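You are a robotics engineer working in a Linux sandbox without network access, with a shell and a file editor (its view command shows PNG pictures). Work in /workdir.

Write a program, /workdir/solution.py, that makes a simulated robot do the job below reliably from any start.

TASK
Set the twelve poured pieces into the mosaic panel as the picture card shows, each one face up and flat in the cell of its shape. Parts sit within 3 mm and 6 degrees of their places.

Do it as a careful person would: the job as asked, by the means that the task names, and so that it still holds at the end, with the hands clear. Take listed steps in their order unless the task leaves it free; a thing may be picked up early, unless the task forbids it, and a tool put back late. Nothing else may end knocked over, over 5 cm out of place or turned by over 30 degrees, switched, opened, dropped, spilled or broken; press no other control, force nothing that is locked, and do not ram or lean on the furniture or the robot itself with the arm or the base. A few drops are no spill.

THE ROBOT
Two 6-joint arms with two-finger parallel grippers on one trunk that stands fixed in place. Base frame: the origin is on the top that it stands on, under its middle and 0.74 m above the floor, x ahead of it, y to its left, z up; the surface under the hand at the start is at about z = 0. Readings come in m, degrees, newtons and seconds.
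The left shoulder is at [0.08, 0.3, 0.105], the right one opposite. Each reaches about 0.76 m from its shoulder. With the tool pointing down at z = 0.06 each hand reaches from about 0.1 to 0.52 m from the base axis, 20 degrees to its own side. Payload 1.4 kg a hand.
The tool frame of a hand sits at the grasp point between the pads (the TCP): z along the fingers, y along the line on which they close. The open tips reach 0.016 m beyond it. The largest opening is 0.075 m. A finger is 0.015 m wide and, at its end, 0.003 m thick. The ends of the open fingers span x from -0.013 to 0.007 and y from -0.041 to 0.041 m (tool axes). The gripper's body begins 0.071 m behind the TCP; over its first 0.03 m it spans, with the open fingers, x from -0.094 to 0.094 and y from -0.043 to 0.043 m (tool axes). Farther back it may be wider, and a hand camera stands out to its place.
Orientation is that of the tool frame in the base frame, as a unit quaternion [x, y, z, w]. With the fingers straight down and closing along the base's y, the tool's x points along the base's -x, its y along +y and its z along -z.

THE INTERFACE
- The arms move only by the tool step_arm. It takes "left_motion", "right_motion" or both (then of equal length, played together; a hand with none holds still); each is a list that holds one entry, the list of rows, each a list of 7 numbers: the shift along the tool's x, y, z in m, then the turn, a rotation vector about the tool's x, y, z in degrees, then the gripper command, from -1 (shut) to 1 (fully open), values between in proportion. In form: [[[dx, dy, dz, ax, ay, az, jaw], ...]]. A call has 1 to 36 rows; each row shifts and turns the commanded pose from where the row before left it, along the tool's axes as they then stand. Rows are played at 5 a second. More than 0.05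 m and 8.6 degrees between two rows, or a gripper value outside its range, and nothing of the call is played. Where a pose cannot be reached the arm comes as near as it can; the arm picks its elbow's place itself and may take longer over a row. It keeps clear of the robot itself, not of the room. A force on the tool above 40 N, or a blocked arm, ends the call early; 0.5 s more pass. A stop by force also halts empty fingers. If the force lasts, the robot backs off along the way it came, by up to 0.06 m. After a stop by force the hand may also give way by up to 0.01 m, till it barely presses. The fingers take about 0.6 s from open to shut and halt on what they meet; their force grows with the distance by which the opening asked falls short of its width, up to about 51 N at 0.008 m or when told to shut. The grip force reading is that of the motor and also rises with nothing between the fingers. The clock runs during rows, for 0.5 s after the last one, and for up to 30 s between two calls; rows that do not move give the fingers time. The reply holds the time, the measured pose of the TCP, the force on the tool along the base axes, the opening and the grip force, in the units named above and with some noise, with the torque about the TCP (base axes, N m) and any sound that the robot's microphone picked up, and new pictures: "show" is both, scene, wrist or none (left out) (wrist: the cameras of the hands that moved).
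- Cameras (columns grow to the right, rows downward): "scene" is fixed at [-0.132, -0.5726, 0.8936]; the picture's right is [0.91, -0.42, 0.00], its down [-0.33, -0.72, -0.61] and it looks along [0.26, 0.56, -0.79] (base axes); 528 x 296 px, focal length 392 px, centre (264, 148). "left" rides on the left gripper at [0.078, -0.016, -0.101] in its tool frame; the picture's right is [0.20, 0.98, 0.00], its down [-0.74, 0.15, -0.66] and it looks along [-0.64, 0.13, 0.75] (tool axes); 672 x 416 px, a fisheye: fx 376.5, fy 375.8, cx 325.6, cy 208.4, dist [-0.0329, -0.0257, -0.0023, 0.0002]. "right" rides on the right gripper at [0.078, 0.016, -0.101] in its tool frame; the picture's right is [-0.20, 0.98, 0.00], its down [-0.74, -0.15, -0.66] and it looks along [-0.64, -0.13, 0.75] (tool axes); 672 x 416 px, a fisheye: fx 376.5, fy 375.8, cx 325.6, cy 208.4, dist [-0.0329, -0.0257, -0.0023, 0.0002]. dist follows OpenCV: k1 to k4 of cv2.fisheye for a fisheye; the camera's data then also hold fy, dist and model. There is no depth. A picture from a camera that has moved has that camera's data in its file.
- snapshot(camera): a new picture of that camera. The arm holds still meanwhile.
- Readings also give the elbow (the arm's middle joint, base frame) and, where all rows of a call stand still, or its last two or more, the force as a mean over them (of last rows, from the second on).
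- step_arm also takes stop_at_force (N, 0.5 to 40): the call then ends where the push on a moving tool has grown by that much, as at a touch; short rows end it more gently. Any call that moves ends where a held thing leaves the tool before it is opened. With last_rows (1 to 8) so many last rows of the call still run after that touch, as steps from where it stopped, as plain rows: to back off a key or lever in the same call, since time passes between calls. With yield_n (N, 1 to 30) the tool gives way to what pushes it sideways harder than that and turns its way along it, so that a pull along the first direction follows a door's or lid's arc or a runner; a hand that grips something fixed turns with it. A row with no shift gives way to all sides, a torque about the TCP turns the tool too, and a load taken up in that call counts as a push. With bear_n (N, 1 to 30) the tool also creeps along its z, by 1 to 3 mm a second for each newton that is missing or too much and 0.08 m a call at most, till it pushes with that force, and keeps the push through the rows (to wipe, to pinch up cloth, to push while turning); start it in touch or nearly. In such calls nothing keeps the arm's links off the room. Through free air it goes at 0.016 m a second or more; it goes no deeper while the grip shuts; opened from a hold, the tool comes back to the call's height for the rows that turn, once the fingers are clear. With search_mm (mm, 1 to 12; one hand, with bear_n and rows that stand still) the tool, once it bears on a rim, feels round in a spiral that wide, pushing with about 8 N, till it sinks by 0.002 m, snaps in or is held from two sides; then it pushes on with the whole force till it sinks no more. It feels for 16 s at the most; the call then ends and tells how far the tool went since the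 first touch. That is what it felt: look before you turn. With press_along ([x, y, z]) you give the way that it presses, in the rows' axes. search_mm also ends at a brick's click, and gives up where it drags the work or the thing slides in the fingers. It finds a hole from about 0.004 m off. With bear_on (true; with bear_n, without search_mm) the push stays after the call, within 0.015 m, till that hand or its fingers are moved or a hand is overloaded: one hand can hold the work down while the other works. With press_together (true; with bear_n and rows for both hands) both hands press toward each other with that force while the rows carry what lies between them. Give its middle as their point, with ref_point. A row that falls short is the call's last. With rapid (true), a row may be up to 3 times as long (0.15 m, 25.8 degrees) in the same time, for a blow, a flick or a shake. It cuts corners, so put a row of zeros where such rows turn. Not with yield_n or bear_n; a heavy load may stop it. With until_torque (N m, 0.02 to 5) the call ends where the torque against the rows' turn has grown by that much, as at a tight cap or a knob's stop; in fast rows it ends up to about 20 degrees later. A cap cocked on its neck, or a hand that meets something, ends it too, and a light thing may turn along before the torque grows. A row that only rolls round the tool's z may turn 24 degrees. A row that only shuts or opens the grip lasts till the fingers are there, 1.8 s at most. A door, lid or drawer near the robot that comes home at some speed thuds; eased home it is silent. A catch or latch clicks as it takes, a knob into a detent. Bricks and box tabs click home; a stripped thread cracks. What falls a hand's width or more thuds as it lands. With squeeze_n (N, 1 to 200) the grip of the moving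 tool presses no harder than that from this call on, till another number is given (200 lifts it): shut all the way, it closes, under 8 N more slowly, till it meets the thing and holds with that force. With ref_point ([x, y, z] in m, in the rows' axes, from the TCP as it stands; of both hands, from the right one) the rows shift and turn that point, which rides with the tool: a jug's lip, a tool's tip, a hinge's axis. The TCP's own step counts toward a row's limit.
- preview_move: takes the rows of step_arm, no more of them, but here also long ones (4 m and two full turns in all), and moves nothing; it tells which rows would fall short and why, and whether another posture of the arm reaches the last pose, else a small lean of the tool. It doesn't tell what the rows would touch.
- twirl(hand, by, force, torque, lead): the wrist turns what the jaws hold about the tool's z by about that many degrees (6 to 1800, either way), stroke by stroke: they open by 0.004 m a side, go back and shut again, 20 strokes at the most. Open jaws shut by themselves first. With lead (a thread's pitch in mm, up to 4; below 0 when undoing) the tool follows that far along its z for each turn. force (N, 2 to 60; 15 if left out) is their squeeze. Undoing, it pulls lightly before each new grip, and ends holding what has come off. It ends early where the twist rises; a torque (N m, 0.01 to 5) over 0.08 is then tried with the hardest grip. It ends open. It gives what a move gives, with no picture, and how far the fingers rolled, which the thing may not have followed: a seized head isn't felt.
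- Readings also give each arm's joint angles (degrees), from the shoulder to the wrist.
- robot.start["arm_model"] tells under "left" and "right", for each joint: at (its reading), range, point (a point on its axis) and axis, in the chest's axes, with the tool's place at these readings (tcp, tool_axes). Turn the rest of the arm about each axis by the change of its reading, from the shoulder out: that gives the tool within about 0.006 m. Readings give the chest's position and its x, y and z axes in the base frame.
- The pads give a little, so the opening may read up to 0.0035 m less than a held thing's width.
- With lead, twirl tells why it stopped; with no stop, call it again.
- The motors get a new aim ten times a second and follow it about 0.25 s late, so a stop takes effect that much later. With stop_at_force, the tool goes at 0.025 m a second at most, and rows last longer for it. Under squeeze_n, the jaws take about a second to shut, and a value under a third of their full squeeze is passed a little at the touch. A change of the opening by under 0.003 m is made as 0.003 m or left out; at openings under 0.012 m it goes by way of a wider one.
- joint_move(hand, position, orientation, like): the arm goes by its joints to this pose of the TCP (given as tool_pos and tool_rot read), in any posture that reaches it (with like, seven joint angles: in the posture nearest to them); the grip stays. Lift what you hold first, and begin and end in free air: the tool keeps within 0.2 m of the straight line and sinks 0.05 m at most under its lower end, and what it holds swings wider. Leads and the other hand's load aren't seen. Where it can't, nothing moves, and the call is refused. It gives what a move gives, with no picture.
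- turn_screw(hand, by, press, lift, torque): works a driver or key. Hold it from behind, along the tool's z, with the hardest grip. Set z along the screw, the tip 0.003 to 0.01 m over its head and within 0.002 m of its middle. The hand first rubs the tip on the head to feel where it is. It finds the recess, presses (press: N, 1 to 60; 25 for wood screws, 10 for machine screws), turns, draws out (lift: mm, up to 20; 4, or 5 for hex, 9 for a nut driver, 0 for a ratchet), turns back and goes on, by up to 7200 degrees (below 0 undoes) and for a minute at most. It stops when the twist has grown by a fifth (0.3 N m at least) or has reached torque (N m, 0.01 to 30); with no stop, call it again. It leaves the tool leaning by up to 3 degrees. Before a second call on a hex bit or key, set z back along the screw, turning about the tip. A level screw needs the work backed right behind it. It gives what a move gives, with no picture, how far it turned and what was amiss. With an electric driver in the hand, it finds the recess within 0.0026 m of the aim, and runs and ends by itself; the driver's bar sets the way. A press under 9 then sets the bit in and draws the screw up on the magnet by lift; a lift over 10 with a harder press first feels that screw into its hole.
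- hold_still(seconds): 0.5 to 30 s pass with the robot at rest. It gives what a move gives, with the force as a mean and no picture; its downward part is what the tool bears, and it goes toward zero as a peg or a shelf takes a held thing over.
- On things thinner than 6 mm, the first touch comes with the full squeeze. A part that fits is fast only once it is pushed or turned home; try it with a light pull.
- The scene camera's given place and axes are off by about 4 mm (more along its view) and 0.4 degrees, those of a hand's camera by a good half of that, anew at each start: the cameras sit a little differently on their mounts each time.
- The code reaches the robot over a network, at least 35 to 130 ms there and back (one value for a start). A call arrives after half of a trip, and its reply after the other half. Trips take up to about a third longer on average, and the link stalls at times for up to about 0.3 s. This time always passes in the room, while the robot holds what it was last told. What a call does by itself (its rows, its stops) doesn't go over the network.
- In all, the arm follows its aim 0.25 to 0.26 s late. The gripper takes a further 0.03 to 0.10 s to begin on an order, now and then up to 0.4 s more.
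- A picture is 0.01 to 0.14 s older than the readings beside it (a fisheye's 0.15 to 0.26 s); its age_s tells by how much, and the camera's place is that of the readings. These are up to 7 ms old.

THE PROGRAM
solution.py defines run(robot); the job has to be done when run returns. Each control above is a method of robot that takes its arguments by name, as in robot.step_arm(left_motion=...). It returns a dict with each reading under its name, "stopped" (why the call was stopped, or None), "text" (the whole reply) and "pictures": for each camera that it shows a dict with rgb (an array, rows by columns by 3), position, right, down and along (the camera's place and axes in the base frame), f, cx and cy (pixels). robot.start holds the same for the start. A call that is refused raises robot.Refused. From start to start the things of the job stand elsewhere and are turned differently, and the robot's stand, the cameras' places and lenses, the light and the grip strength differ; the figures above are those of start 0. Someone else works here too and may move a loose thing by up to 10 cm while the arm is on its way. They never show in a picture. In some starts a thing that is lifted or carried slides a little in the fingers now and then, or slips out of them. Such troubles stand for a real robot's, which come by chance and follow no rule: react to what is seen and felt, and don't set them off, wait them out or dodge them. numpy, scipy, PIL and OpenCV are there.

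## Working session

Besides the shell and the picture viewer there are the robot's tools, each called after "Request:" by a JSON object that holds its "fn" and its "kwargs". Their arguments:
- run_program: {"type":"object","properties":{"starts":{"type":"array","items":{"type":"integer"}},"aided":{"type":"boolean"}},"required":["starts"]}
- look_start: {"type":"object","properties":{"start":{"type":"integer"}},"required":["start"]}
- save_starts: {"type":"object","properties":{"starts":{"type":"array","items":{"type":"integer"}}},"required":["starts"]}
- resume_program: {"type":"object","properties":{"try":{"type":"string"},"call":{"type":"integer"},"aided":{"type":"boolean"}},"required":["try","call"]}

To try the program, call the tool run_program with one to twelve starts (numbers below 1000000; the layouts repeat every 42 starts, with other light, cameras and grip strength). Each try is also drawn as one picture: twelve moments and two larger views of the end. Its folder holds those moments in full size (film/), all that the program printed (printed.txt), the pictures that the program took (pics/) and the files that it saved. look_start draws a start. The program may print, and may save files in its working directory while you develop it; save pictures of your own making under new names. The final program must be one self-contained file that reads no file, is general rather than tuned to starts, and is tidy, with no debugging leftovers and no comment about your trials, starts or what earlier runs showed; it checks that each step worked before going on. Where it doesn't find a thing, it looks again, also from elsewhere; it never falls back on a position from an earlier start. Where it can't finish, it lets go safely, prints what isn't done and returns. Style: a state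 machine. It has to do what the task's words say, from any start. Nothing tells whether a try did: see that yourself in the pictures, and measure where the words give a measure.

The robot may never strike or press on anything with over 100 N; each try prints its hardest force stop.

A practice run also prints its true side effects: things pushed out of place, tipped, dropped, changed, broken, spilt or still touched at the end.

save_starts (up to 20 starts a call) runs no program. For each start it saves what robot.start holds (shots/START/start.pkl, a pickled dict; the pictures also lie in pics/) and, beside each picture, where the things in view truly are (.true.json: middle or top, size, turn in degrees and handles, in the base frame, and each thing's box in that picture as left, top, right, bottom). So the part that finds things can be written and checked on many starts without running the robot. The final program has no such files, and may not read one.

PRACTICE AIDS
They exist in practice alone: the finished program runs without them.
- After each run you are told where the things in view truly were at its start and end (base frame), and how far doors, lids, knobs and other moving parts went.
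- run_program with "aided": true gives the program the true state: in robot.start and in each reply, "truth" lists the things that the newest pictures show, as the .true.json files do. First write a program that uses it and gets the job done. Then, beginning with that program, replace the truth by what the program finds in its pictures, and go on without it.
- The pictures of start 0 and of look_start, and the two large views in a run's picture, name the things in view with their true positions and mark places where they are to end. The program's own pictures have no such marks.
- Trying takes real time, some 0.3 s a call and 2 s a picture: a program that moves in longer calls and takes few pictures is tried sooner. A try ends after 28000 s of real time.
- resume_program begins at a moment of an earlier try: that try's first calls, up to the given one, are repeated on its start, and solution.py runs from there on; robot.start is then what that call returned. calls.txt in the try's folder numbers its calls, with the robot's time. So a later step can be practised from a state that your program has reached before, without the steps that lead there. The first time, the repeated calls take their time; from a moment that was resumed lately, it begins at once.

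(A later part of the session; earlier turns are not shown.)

```bash
cd /workdir; sed -n 1,520p solution.py
```

```text
"""Sets the twelve poured pieces into the mosaic panel.

The hand cameras find the panel, the card and the pieces. Each piece is taken by its upper
rim, steered over its cell by sight, let in and looked at again. Lengths are in metres and
angles in radians unless a name says otherwise; poses are 4 x 4 matrices.
"""
import collections
import contextlib
import copy
import functools
import itertools

import cv2
import numpy as np
from scipy.spatial import ConvexHull
from scipy.spatial.transform import Rotation

cv2.setNumThreads(1)
MM = 0.001
DEG = np.pi / 180


# ---------------------------------------------------------------- poses

def turn(vector):
    return cv2.Rodrigues(np.asarray(vector, float))[0]


def turn_vector(matrix):
    return Rotation.from_matrix(matrix).as_rotvec()


def about_x(a):
    return np.array([[1, 0, 0], [0, np.cos(a), -np.sin(a)], [0, np.sin(a), np.cos(a)]])


def about_y(a):
    return np.array([[np.cos(a), 0, np.sin(a)], [0, 1, 0], [-np.sin(a), 0, np.cos(a)]])


def about_z(a):
    return np.array([[np.cos(a), -np.sin(a), 0], [np.sin(a), np.cos(a), 0], [0, 0, 1]])


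def pose(rotation=np.eye(3), position=(0, 0, 0)):
    result = np.eye(4)
    result[:3, :3], result[:3, 3] = rotation, position
    return result


def shift(x=0.0, y=0.0, z=0.0):
    return pose(position=(x, y, z))


def lying(x, y, yaw, z=0.0):
    """The pose of a thing that lies level."""
    return pose(about_z(yaw), (x, y, z))


def raised(p, by):
    return shift(z=by) @ p


def inverse(p):
    return pose(p[:3, :3].T, -p[:3, :3].T @ p[:3, 3])


def moved(p, points):
    return points @ p[:3, :3].T + p[:3, 3]


def nudged(p, step):
    """A pose after a step (shift, then rotation vector) along its own axes."""
    return p @ pose(turn(step[3:]), step[:3])


def step_between(a, b):
    d = inverse(a) @ b
    return np.r_[d[:3, 3], turn_vector(d[:3, :3])]


def apart(a, b, distance, angle):
    """Whether two poses differ by more than a distance or an angle."""
    step = step_between(a, b)
    return length(step[:3]) > distance or length(step[3:]) > angle


def yaw_of(p):
    return np.arctan2(p[1, 0] - p[0, 1], p[0, 0] + p[1, 1])


def tilt_of(p):
    return np.arccos(np.clip(p[2, 2], -1, 1))


def levelled(p, z=0.0):
    return lying(p[0, 3], p[1, 3], yaw_of(p), z)


def length(vectors):
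    return np.linalg.norm(vectors, axis=-1)


def unit(vectors):
    return vectors / (length(vectors)[..., None] + 1e-12)


def at_height(points, z):
    return np.concatenate([points, np.full(points.shape[:-1] + (1,), z)], axis=-1)


def lattice(xs, ys):
    return np.stack(np.meshgrid(xs, ys, indexing="ij"), -1)


def spread(a, b, gap, trim=0.0):
    """Evenly spaced points from a to b, leaving out a length at either end."""
    span = length(b - a)
    count = max(1, int((span - 2 * trim) / gap) + 1)
    part = np.linspace(trim, span - trim, count) / span if count > 1 else np.array([0.5])
    return a + (b - a) * part[:, None]


class Polygon:
    """A convex outline with its corners listed anticlockwise; side i starts at corner i."""

    def __init__(self, corners):
        self.corners = np.array(corners, float)
        self.ends = np.roll(self.corners, -1, axis=0)
        along = unit(self.ends - self.corners)
        self.normals = np.c_[along[:, 1], -along[:, 0]]
        self.offsets = (self.normals * self.corners).sum(1)

    def outside(self, points):
        """How far points lie beyond the outline; below zero within it."""
        return (points[..., :2] @ self.normals.T - self.offsets).max(-1)

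    def inset(self, by):
        pairs = [[i - 1, i] for i in range(len(self.corners))]
        return Polygon([np.linalg.solve(self.normals[p], self.offsets[p] - by) for p in pairs])

    def middle(self):
        weights = self.corners[:, 0] * self.ends[:, 1] - self.corners[:, 1] * self.ends[:, 0]
        return weights @ (self.corners + self.ends) / (3 * weights.sum())

    def rim(self, gap):
        return np.concatenate([spread(a, b, gap) for a, b in zip(self.corners, self.ends)])

    def fill(self, gap, margin):
        points = lattice(*[np.arange(-0.04, 0.04, gap)] * 2)
        return points[self.outside(points) < -margin]


def rectangle(x, y):
    return Polygon([(-x, -y), (x, -y), (x, y), (-x, y)])


class Solid:
    """A convex body: its faces, and points along its edges for finding it in a picture."""

    def __init__(self, corners, gap=1.5 * MM, trim=1.5 * MM, shortest=4 * MM):
        self.corners = np.array(corners, float)
        hull = ConvexHull(self.corners)
        self.planes = np.unique(hull.equations.round(7), axis=0)
        rows = []
        for face, plane, others in zip(hull.simplices, hull.equations, hull.neighbors):
            for k in range(3):
                left, right = plane[:3], hull.equations[others[k], :3]
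                a, b = self.corners[np.delete(face, k)]
                if left @ right < 0.999 and length(b - a) > shortest:
                    along = unit(np.cross(left, right))
                    rows += [(p, along, left, right) for p in spread(a, b, gap, trim)]
        self.edges = np.array(rows).reshape(-1, 4, 3)

    def outside(self, points):
        return (points @ self.planes[:, :3].T + self.planes[:, 3]).max(-1)

    def hides(self, eye, points, margin=0.0):
        """Which points lie in or behind the body for an eye; all in the body's frame."""
        start = self.planes[:, :3] @ eye + self.planes[:, 3] - margin
        rate = (points - eye) @ self.planes[:, :3].T + 1e-12
        crossing = -start / rate
        enters = np.where(rate < 0, crossing, 0).max(1).clip(0)
        return enters < np.where(rate > 0, crossing, 1).min(1).clip(max=1)

    def top(self, frame, points):
        """How high the body, at a pose, reaches over points of the table."""
        normals = self.planes[:, :3] @ frame[:3, :3].T + 1e-9
        crossing = ((frame[:3, 3] - points * (1, 1, 0)) @ normals.T - self.planes[:, 3]) / normals[:, 2]
        top = np.where(normals[:, 2] > 0, crossing, np.inf).min(-1)
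        return top * (top > np.where(normals[:, 2] > 0, -np.inf, crossing).max(-1))


def prism(outline, low, high, bevel=0.0):
    """The corners of an upright prism, its upper edge bevelled."""
    levels = [at_height(outline.corners, low), at_height(outline.corners, high - bevel)]
    return np.concatenate(levels + ([at_height(outline.inset(bevel).corners, high)] if bevel else []))


def contour(edges, eye):
    """The edge points, with their directions, that make up a body's outline for an eye."""
    sight = eye - edges[:, 0]
    keep = ((sight * edges[:, 2]).sum(1) > 0) & ((sight * edges[:, 3]).sum(1) <= 0)
    return edges[keep, :2]


# ---------------------------------------------------------------- the things of the job

# Where the panel's ribs meet, in mm from its middle, and the junctions round each cell.
JUNCTIONS = dict(
    A=(-100, -75), B=(-49.4, -75), C=(-13.1, -75), D=(53, -75), E=(100, -75), F=(100, -19.3),
    G=(100, 41.35), H=(100, 75), I=(38, 75), J=(-3.2, 75), K=(-57.7, 75), L=(-100, 75),
    M=(-100, 25.8), N=(-100, -22.8), a=(-62.1, 34.15), b=(-46.1, 22.2), c=(-44.8, -14.1),
    d=(-60.85, -28), e=(-8.6, 36), f=(10.2, 15.7), g=(46.7, 19.1), h=(52.5, 29.4),
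    i=(59.7, -14.1), j=(42.8, -37.65), k=(0.25, -30.8), l=(-3.7, -24.05))
CELL_RIMS = "ABdN BCklcd CDjk DEFij NdcbaM clfeb lkjigf iFGhg MaKL abeJK efghIJ hGHI".split()

# The picture on the card, row by row from the top: a letter for the hue of each 5 mm
# square, in steps of 15 degrees from a (pink) over f (yellow) and q (blue) to u (violet).
PICTURE = """
    ttuutrqqpoooooomkiijjjkiggffffgffeeeeeee ttuutrrqpoooooomkiijjjkiggffffgfeeeeeeee
    ttuusqrqoooooonljiijjjkjggfgfgffeeeeeeee tuutsqqqonoooonljiikjjkjggfgfffeeeeeeeee
    uuutsqqqonoooonlkjikkjjkhggggfeeeeeeeeee uuutrqqqonooooomlkjjjkjkigggffeeeeeeeedd
    uuutrqqqpnoooooomlkjjjjjjgggggeeeeeeeedd uuutrqqqpoooooooonmlkjjjkhggggeeeeeeedcc
    uuutsqrqponoooooooonnljjjigggfeeeeeedccc uuttsqqqrpnoooooooooonkjjjggggeeeeeedccc
    uutttrqqqqqonooooooooomjjjggggeeeeeecccc tttttsqqqqqpoonnoooooonjjjggffeeeeedcccc
    tttttsqqqqqqqppppoonoonkjkggggeeeeedcccc qrstttrqqrqqqrqqqppnoonkjkgggfeeeedccccc
    qqqrssrqqqrqqqqrrqpooomjjjgggfeeeedccccc qqqqqqqqqqqrqrqqrqooonljjhgffeeeeedccccc
    qqqqqqqqqqqrqqqqqooolllkigggfeeeedcccccc oopqqqqqqqrqqqqpoooojjkjgggffeeeedcccccc
    ooooopqqqqppoppooomljjkggggfeeeedccccccb oooooooopooppponnmkkjhggggfeeeedccccccba
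    ooonnooooopppolklkkjhggggfeeeeedcccccbaa oonooooopoonnmjjkmigffffffeeeedcccccbbaa
    ooooonmmmmmmlkkkihggffffeeeeeecccccbbaaa noonmmljkmllllligggffffeeeeeedcccccbaaaa
    ooomklllmlmmkihhgggggfeeeeeeedccccbaaaaa oonkjllllkljihhggggffeeeeeedcccccbbaaaaa
    oomkikklmkjhggggggffeeeeeeecccccbbaaaabb onljjjjkkiggggggggfeeeeeeeecccdcbaaaaaba
    omkijjjkjhggggggggeeeeeeeedcccccbbaaabaa nmjijijkiggffggggfeeeeeeedcccccbbbaaabaa
""".split()
HUES = np.array([[ord(letter) - ord("a") for letter in row] for row in PICTURE]) * 15 * DEG

THICKNESS = 16 * MM
BEVEL = 1.2 * MM
INSET = 2.2 * MM
FLOOR = 14 * MM
RIB_TOP = 21 * MM
RIB_SECTION = np.array([(1.28, 14), (1.0, 20.65), (0.75, 20.95)]) * MM
BOARD = rectangle(111.8 * MM, 86.8 * MM)
BOARD_SOLID = Solid([*prism(BOARD, 2.4 * MM, FLOOR, 1.2 * MM), *at_height(BOARD.inset(1.8 * MM).corners, 0)],
                    gap=4 * MM, trim=4 * MM, shortest=0.05)
RIB_FIELD = rectangle(101 * MM, 76 * MM)
RIB_FIELD_SOLID = Solid(prism(RIB_FIELD, FLOOR, RIB_TOP), shortest=1)


def hue_at(points):
    """The picture's hue, as a unit vector, at points of the panel."""
    row = np.clip((75 * MM - points[..., 1]) / (5 * MM), 0, 29).astype(int)
    column = np.clip((100 * MM + points[..., 0]) / (5 * MM), 0, 39).astype(int)
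    return np.stack([np.cos(HUES[row, column]), np.sin(HUES[row, column])], -1)


def paint(hues):
    """A hue and its threefold angle, so that a product tells near hues from the same."""
    angle, strength = np.arctan2(hues[..., 1:], hues[..., :1]), length(hues)[..., None]
    return np.concatenate([hues, strength * np.cos(3 * angle), strength * np.sin(3 * angle)], -1)


def rib_solid(a, b):
    across = unit(np.array([b[1] - a[1], a[0] - b[0]]))
    corners = [(*(end + side * half * across), z) for end in (a, b) for side in (-1, 1) for half, z in RIB_SECTION]
    return Solid(corners, gap=3 * MM, trim=4 * MM, shortest=10 * MM)


RIBS = [[np.array(JUNCTIONS[name]) * MM for name in ends]
        for ends in sorted({min(rim[i - 1], rim[i]) + max(rim[i - 1], rim[i])
                            for rim in CELL_RIMS for i in range(len(rim))})]
RIB_EDGES = np.concatenate([rib_solid(a, b).edges for a, b in RIBS])


class Shape:
    """One piece. Its frame has the panel's axes and lies under its middle.

    Its face and sides are painted, its back is bare. Its rests are the poses in which it can
    lie on a table: face up, face down and, with its face toward x, on a side. Its perches are
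    those in which one of its sides has caught on a rib of its cell.
    """

    def __init__(self, rim):
        self.cell = Polygon([np.array(JUNCTIONS[name]) * MM for name in rim])
        middle = self.cell.inset(INSET).middle()
        self.seat = shift(*middle, FLOOR)
        self.outline = outline = Polygon(self.cell.inset(INSET).corners - middle)
        self.solid = Solid(prism(outline, 0, THICKNESS, BEVEL))
        self.lid = Solid([*at_height(outline.corners, THICKNESS - BEVEL),
                          *at_height(outline.inset(BEVEL).corners, THICKNESS)], gap=2.5 * MM)
        self.core = Solid(prism(outline.inset(0.5 * MM), 0, THICKNESS - 0.6 * MM, BEVEL), shortest=1)
        self.rests = [np.eye(4), pose(about_x(np.pi), (0, 0, THICKNESS))]
        self.perches = []
        face = outline.fill(5 * MM, 2 * MM)
        patches = [(at_height(face, THICKNESS), (0, 0, 1)), (at_height(face, 0), (0, 0, -1))]
        for a, b, (x, y), offset in zip(outline.corners, outline.ends, outline.normals, outline.offsets):
            patches += [(at_height(spread(a, b, 4.5 * MM, 2 * MM), z * THICKNESS), (x, y, 0)) for z in (0.2, 0.5, 0.8)]
            if min((a - b) @ a, (b - a) @ b) > 6 * MM * length(a - b):
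                self.rests.append(pose([(0, 0, 1), (-y, x, 0), (-x, -y, 0)], (-THICKNESS / 2, 0, offset)))
            far = -(outline.corners @ (x, y)).min()
            lean = np.arcsin((RIB_TOP - FLOOR) / (far + offset))
            self.perches.append(pose(turn((lean * y, -lean * x, 0)), (2.5 * MM * x, 2.5 * MM * y, far * np.sin(lean))))
        self.skin = np.concatenate([points for points, _ in patches])
        self.normals = np.concatenate([np.tile(normal, (len(points), 1)) for points, normal in patches])
        self.paint = paint(self.hues(self.skin)) * (self.normals[:, 2:] >= 0)

    def hues(self, points):
        return hue_at(points[..., :2] + self.seat[:2, 3])

    def rest_nearest(self, place):
        return int(np.argmax([place[2, :3] @ rest[2, :3] for rest in self.rests]))

    def misfit(self, place):
        """How far the piece, at a pose on the panel, stands over its seat: sideways, and its highest corner."""
        corners = moved(inverse(self.seat) @ place, at_height(self.outline.corners, 0))
        return self.outline.outside(corners).max(), corners[:, 2].max()


FACE_UP, FACE_DOWN = 0, 1
SHAPES = [Shape(rim) for rim in CELL_RIMS]

# The card leans back from its foot; its frame has x along the foot and y away from the robot.
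CARD_SCALE = 1.47
CARD_PICTURE = pose(about_x(60 * DEG), (0, 0, 0.006)) @ shift(y=0.132)
CARD_SECTION = [(0, 0), (0, 0.008), (0.148, 0.265), (0.193, 0)]
CARD_SOLID = Solid([(x, y, z) for x in (-0.21, 0.21) for y, z in CARD_SECTION], shortest=1)
CARD_EDGES = np.array([(moved(CARD_PICTURE, at_height(point * CARD_SCALE, 0)), CARD_PICTURE[:3, :2] @ unit(a - b))
                       for field in (shape.cell.inset(1.2 * MM) for shape in SHAPES)
                       for a, b in zip(field.corners, field.ends) if length(a - b) > 0.012
                       for point in spread(a, b, 3 * MM, 3 * MM)])
BOTTLE_RADIUS, BOTTLE_HEIGHT = 0.027, 0.186


# ---------------------------------------------------------------- the hand

OPEN = 75 * MM
TIP = 16 * MM
# A finger's cross-sections from the tip upward: z, x from, x to, thickness (mm, tool axes).
FINGER = np.array([(16, -7.2, 5.3, 3.2), (-12.3, -28.5, 6.2, 7.6), (-44, -55, 6.5, 20.4),
                   (-62, -70, 7, 23)]) * MM


def hand_solids(opening):
    """The parts of the hand that its camera sees, in the tool's frame."""
    parts = [[(x, side * (opening / 2 + y), z) for z, *span, thick in FINGER[k:k + 2]
              for x in span for y in (0, thick)] for side in (-1, 1) for k in range(3)]
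    wide = max(opening / 2 + 0.024, 0.045)
    parts.append(list(itertools.product((-0.096, 0.006), (-wide, wide), (-0.09, -0.067))))
    return [Solid(corners, shortest=1) for corners in parts]


def finger_contour(opening):
    """Points and directions along the outline of both fingers, as the camera sees it."""
    (z0, back, front, end), (z1, back1, front1, knee), (z2, _, front2, root) = FINGER[:3]
    chain = np.array([(back1, 0.5 * MM, z1), (back, 0.5 * MM, z0), (front, 0.5 * MM, z0),
                      (front, end, z0), (front1, knee, z1), (front2, root, z2)]) + (0, opening / 2, 0)
    return np.array([(point, side * unit(a - b)) for side in (-1, 1)
                     for a, b in zip(chain[:-1] * (1, side, 1), chain[1:] * (1, side, 1))
                     for point in spread(a, b, 0.5 * MM if length(a - b) < 5 * MM else 2 * MM, 0.7 * MM)])



# ---------------------------------------------------------------- pictures

OPPONENTS = np.array([[0.71, -0.71, 0], [0.41, 0.41, -0.82], [0.35, 0.35, 0.35]], np.float32)
# Kinds of edge by what lies within: the cue that falls there, by how many pixels it may be off, its weight.
VIVID, DARK, GOLD, LIT, BARE, SHEEN = range(6)
CUE = np.array([0, 1, 2, 3, 2, 0])
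SLOP = np.array([1.2, 1.2, 1.2, 1.8, 1.5, 1.8])
WEIGHT = np.array([1, 1, 1, 1, 0.3, 0.5])
# How far, in pixels, the rounds of a fit from a rough guess seek their edges.
WIDE = (14, 9, 5, 3, 2)


def sample(image, uv):
    """An image's values at any array of pixel positions."""
    flat = uv.reshape(-1, 2).astype(np.float32)
    grid = np.pad(flat, ((0, 512 - len(flat) % 512), (0, 0))).reshape(-1, 512, 2)
    values = cv2.remap(image, grid, None, cv2.INTER_LINEAR, borderMode=cv2.BORDER_REPLICATE)
    return values.reshape(-1, *image.shape[2:])[:len(flat)].reshape(uv.shape[:-1] + image.shape[2:])


def ramp(value, low, high):
    return np.clip((value - low) / (high - low), 0, 1)


def doubt_of(sideways, height, tilt, yaw):
    """The covariance of a pose from standard deviations in mm and degrees."""
    return np.diag(np.square([sideways * MM, sideways * MM, height * MM, tilt * DEG, tilt * DEG, yaw * DEG]))


class View:
    """An arm's newest picture and the cues drawn from its colours; points are in the tool's frame."""

    def __init__(self, arm):
        picture = arm.picture
        self.arm, self.side, self.joints, self.opening = arm, arm.side, arm.joints, arm.opening
        self.hand = hand_solids(arm.opening)
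        self.focal = np.array([picture["f"], picture["fy"]])
        self.centre = np.array([picture["cx"], picture["cy"]])
        self.lens = [*picture["dist"][::-1], 1]
        rgb = cv2.GaussianBlur(np.asarray(picture["rgb"], np.float32), (0, 0), 0.6)
        self.size = np.array(rgb.shape[1::-1])
        self.colour = rgb @ OPPONENTS.T
        red, green, blue = cv2.split(np.log(rgb + 10))
        warm, yellow = red - green, (red + green) / 2 - blue
        vivid = ramp(np.hypot(warm - 0.12, yellow - yellow.clip(-0.1, 0.42)), 0.13, 0.42)
        gold = ramp(yellow - np.abs(warm - 0.2).clip(0.2) + 0.2, 0.25, 0.8)
        bright = np.maximum(np.maximum(red, green), blue)
        self.cues = cv2.merge([vivid, -1.5 * bright, gold, vivid + 0.8 * bright])
        bare = ((vivid < 0.1) & (yellow > 0.18) & (bright > np.percentile(bright, 40)))
        usual = np.median(bright[bare]) if bare.any() else np.median(bright)
        white = ramp(-np.hypot(warm, yellow), -0.22, -0.12) * ramp(bright - usual, -0.3, 0.05)
        self.tones = (255 * cv2.merge([vivid, ramp(usual - bright, 0.3, 0.55), white])).astype(np.uint8)

    def eye(self, frame=np.eye(4)):
        return (inverse(frame) @ self.arm.camera)[:3, 3]

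    def looks_down_on(self, frame):
        return self.eye(frame)[2] > 0.42 * length(self.eye(frame)) - 0.04

    def pixels(self, points):
        points = moved(inverse(self.arm.camera), points)
        radius = np.hypot(points[..., 0], points[..., 1]) + 1e-12
        angle = np.arctan2(radius, points[..., 2])
        bent = np.where(angle < 1.2, angle * np.polyval(self.lens, angle ** 2), 10)
        return points[..., :2] * (bent / radius)[..., None] * self.focal + self.centre

    def frames(self, uv, border=4):
        return ((uv > border) & (uv < self.size - 1 - border)).all(-1) & (
            length((uv - self.centre) / self.focal) < 0.92)

    def shows(self, points, bodies=()):
        """Which points are in the picture, hidden neither by the hand nor by (solid, pose) bodies."""
        shown = self.frames(self.pixels(points))
        for solid in self.hand:
            shown[shown] = ~solid.hides(self.eye(), points[shown], 1.5 * MM)
        for solid, frame in bodies:
            shown[shown] = ~solid.hides(self.eye(frame), moved(inverse(frame), points[shown]), 0.4 * MM)
        return shown

    def hues(self, points):
        """The hue at points as a vector, as long as the colour is vivid."""
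        uv = self.pixels(points)
        return unit(sample(self.colour, uv)[..., :2]) * sample(self.tones, uv)[..., :1] / 255

    def brightness(self, points):
        return sample(self.colour, self.pixels(points))[..., 2]

    def tones_at(self, points):
        """How vivid, how dark and how white points look, each from 0 to 1."""
        return np.moveaxis(sample(self.tones, self.pixels(points)), -1, 0) / np.float32(255)

    def grain(self):
        tint = self.colour[..., :2] / (self.colour[..., 2:] + 20)
        return cv2.GaussianBlur(tint, (0, 0), 0.8) - cv2.GaussianBlur(tint, (0, 0), 3)

    def contrast(self):
        smooth = cv2.GaussianBlur(self.colour, (0, 0), 1)
        change = np.hypot(*map(length, np.gradient(smooth, axis=(0, 1))))
        return ramp(change / (smooth[..., 2] + 30), 0.02, 0.1)

    def pattern(self, points):
        """The fine marbling at a list of points, whatever the light, as one unit vector."""
        return unit(sample(self.grain, self.pixels(points)).reshape(*points.shape[:-2], -1))

    def edges_near(self, uv, normals, cue, reach):
        """Offsets and strengths of the three best edges along each normal, the cue falling."""
        side = int(np.clip(reach, 4, 8))
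        steps = np.arange(-2 * reach - side, 2 * reach + side + 1) / 2
        across = np.c_[normals[:, 1], -normals[:, 0]][:, None]
        line = uv[:, None] + normals[:, None] * steps[:, None]
        lines = np.stack([line - 1.2 * across, line, line + 1.2 * across])
        colour = sample(self.colour, lines).mean(0)
        sums = sample(self.cues, lines).mean(0)[np.arange(len(uv)), :, cue].cumsum(1)
        at = np.arange(side, len(steps) - side)
        fall = (sums[:, at - 1] - sums[:, at - side] - sums[:, at + side] + sums[:, at + 1]) / (side - 1)
        before, here, after = (length(colour[:, at + k + 2] - colour[:, at + k - 2]) for k in (-1, 0, 1))
        strength = (here > before) * (here >= after) * ramp(here, 3, 15) * (1 + here / 200)
        strength *= (0.35 if reach <= 2 else 0.03) + ramp(fall, 0.03, 0.4)
        offsets = steps[at] + 0.25 * (after - before) / np.maximum(2 * here - before - after, 1e-6)
        best = np.argsort(-strength, axis=1)[:, :3]
        return np.take_along_axis(offsets, best, 1).clip(-reach, reach), np.take_along_axis(strength, best, 1)


class Fit:
    """A body's pose, got by drawing its outline onto the picture's edges.

    outline(pose) gives the visible edge points with their directions, and the kind of each.
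    The guess is trusted as far as its covariance, doubt, says. Edges are sought within the
    given reaches in pixels, one round each. support is the share of points that found one.
    """

    def __init__(self, view, outline, guess, doubt, reaches, start=None):
        self.pose, self.support, self.count = guess if start is None else start, 0.0, 0
        self.information = np.zeros((6, 6))
        prior = np.linalg.inv(doubt)
        for reach in reaches:
            edges, kinds = outline(self.pose)
            points, along, self.count = edges[:, 0], edges[:, 1], len(edges)
            if self.count < 12:
                self.support = 0.0
                return
            uv, *beside = view.pixels(moved(self.pose, points + np.eye(4, 3, -1)[:, None] * 1e-5))
            slopes = (np.stack(beside, 1) - uv[:, None]) / 1e-5
            tangents = unit((slopes * along[..., None]).sum(1))
            normals = np.c_[-tangents[:, 1], tangents[:, 0]]
            rates = (slopes * normals[:, None]).sum(2)
            jacobian = np.c_[rates, np.cross(points, rates)]
            offsets, strengths = view.edges_near(uv, normals, CUE[kinds], reach)
            pull = prior @ step_between(guess, self.pose)
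            step = np.zeros(6)
            for width in np.geomspace(reach / 2, max(0.5, reach / 6), 7):
                weights = strengths * np.exp(-0.5 * ((offsets - (jacobian @ step)[:, None]) / width) ** 2)
                weights /= weights.sum(1, keepdims=True) + 0.15
                noise = (2.5 * width) ** 2
```

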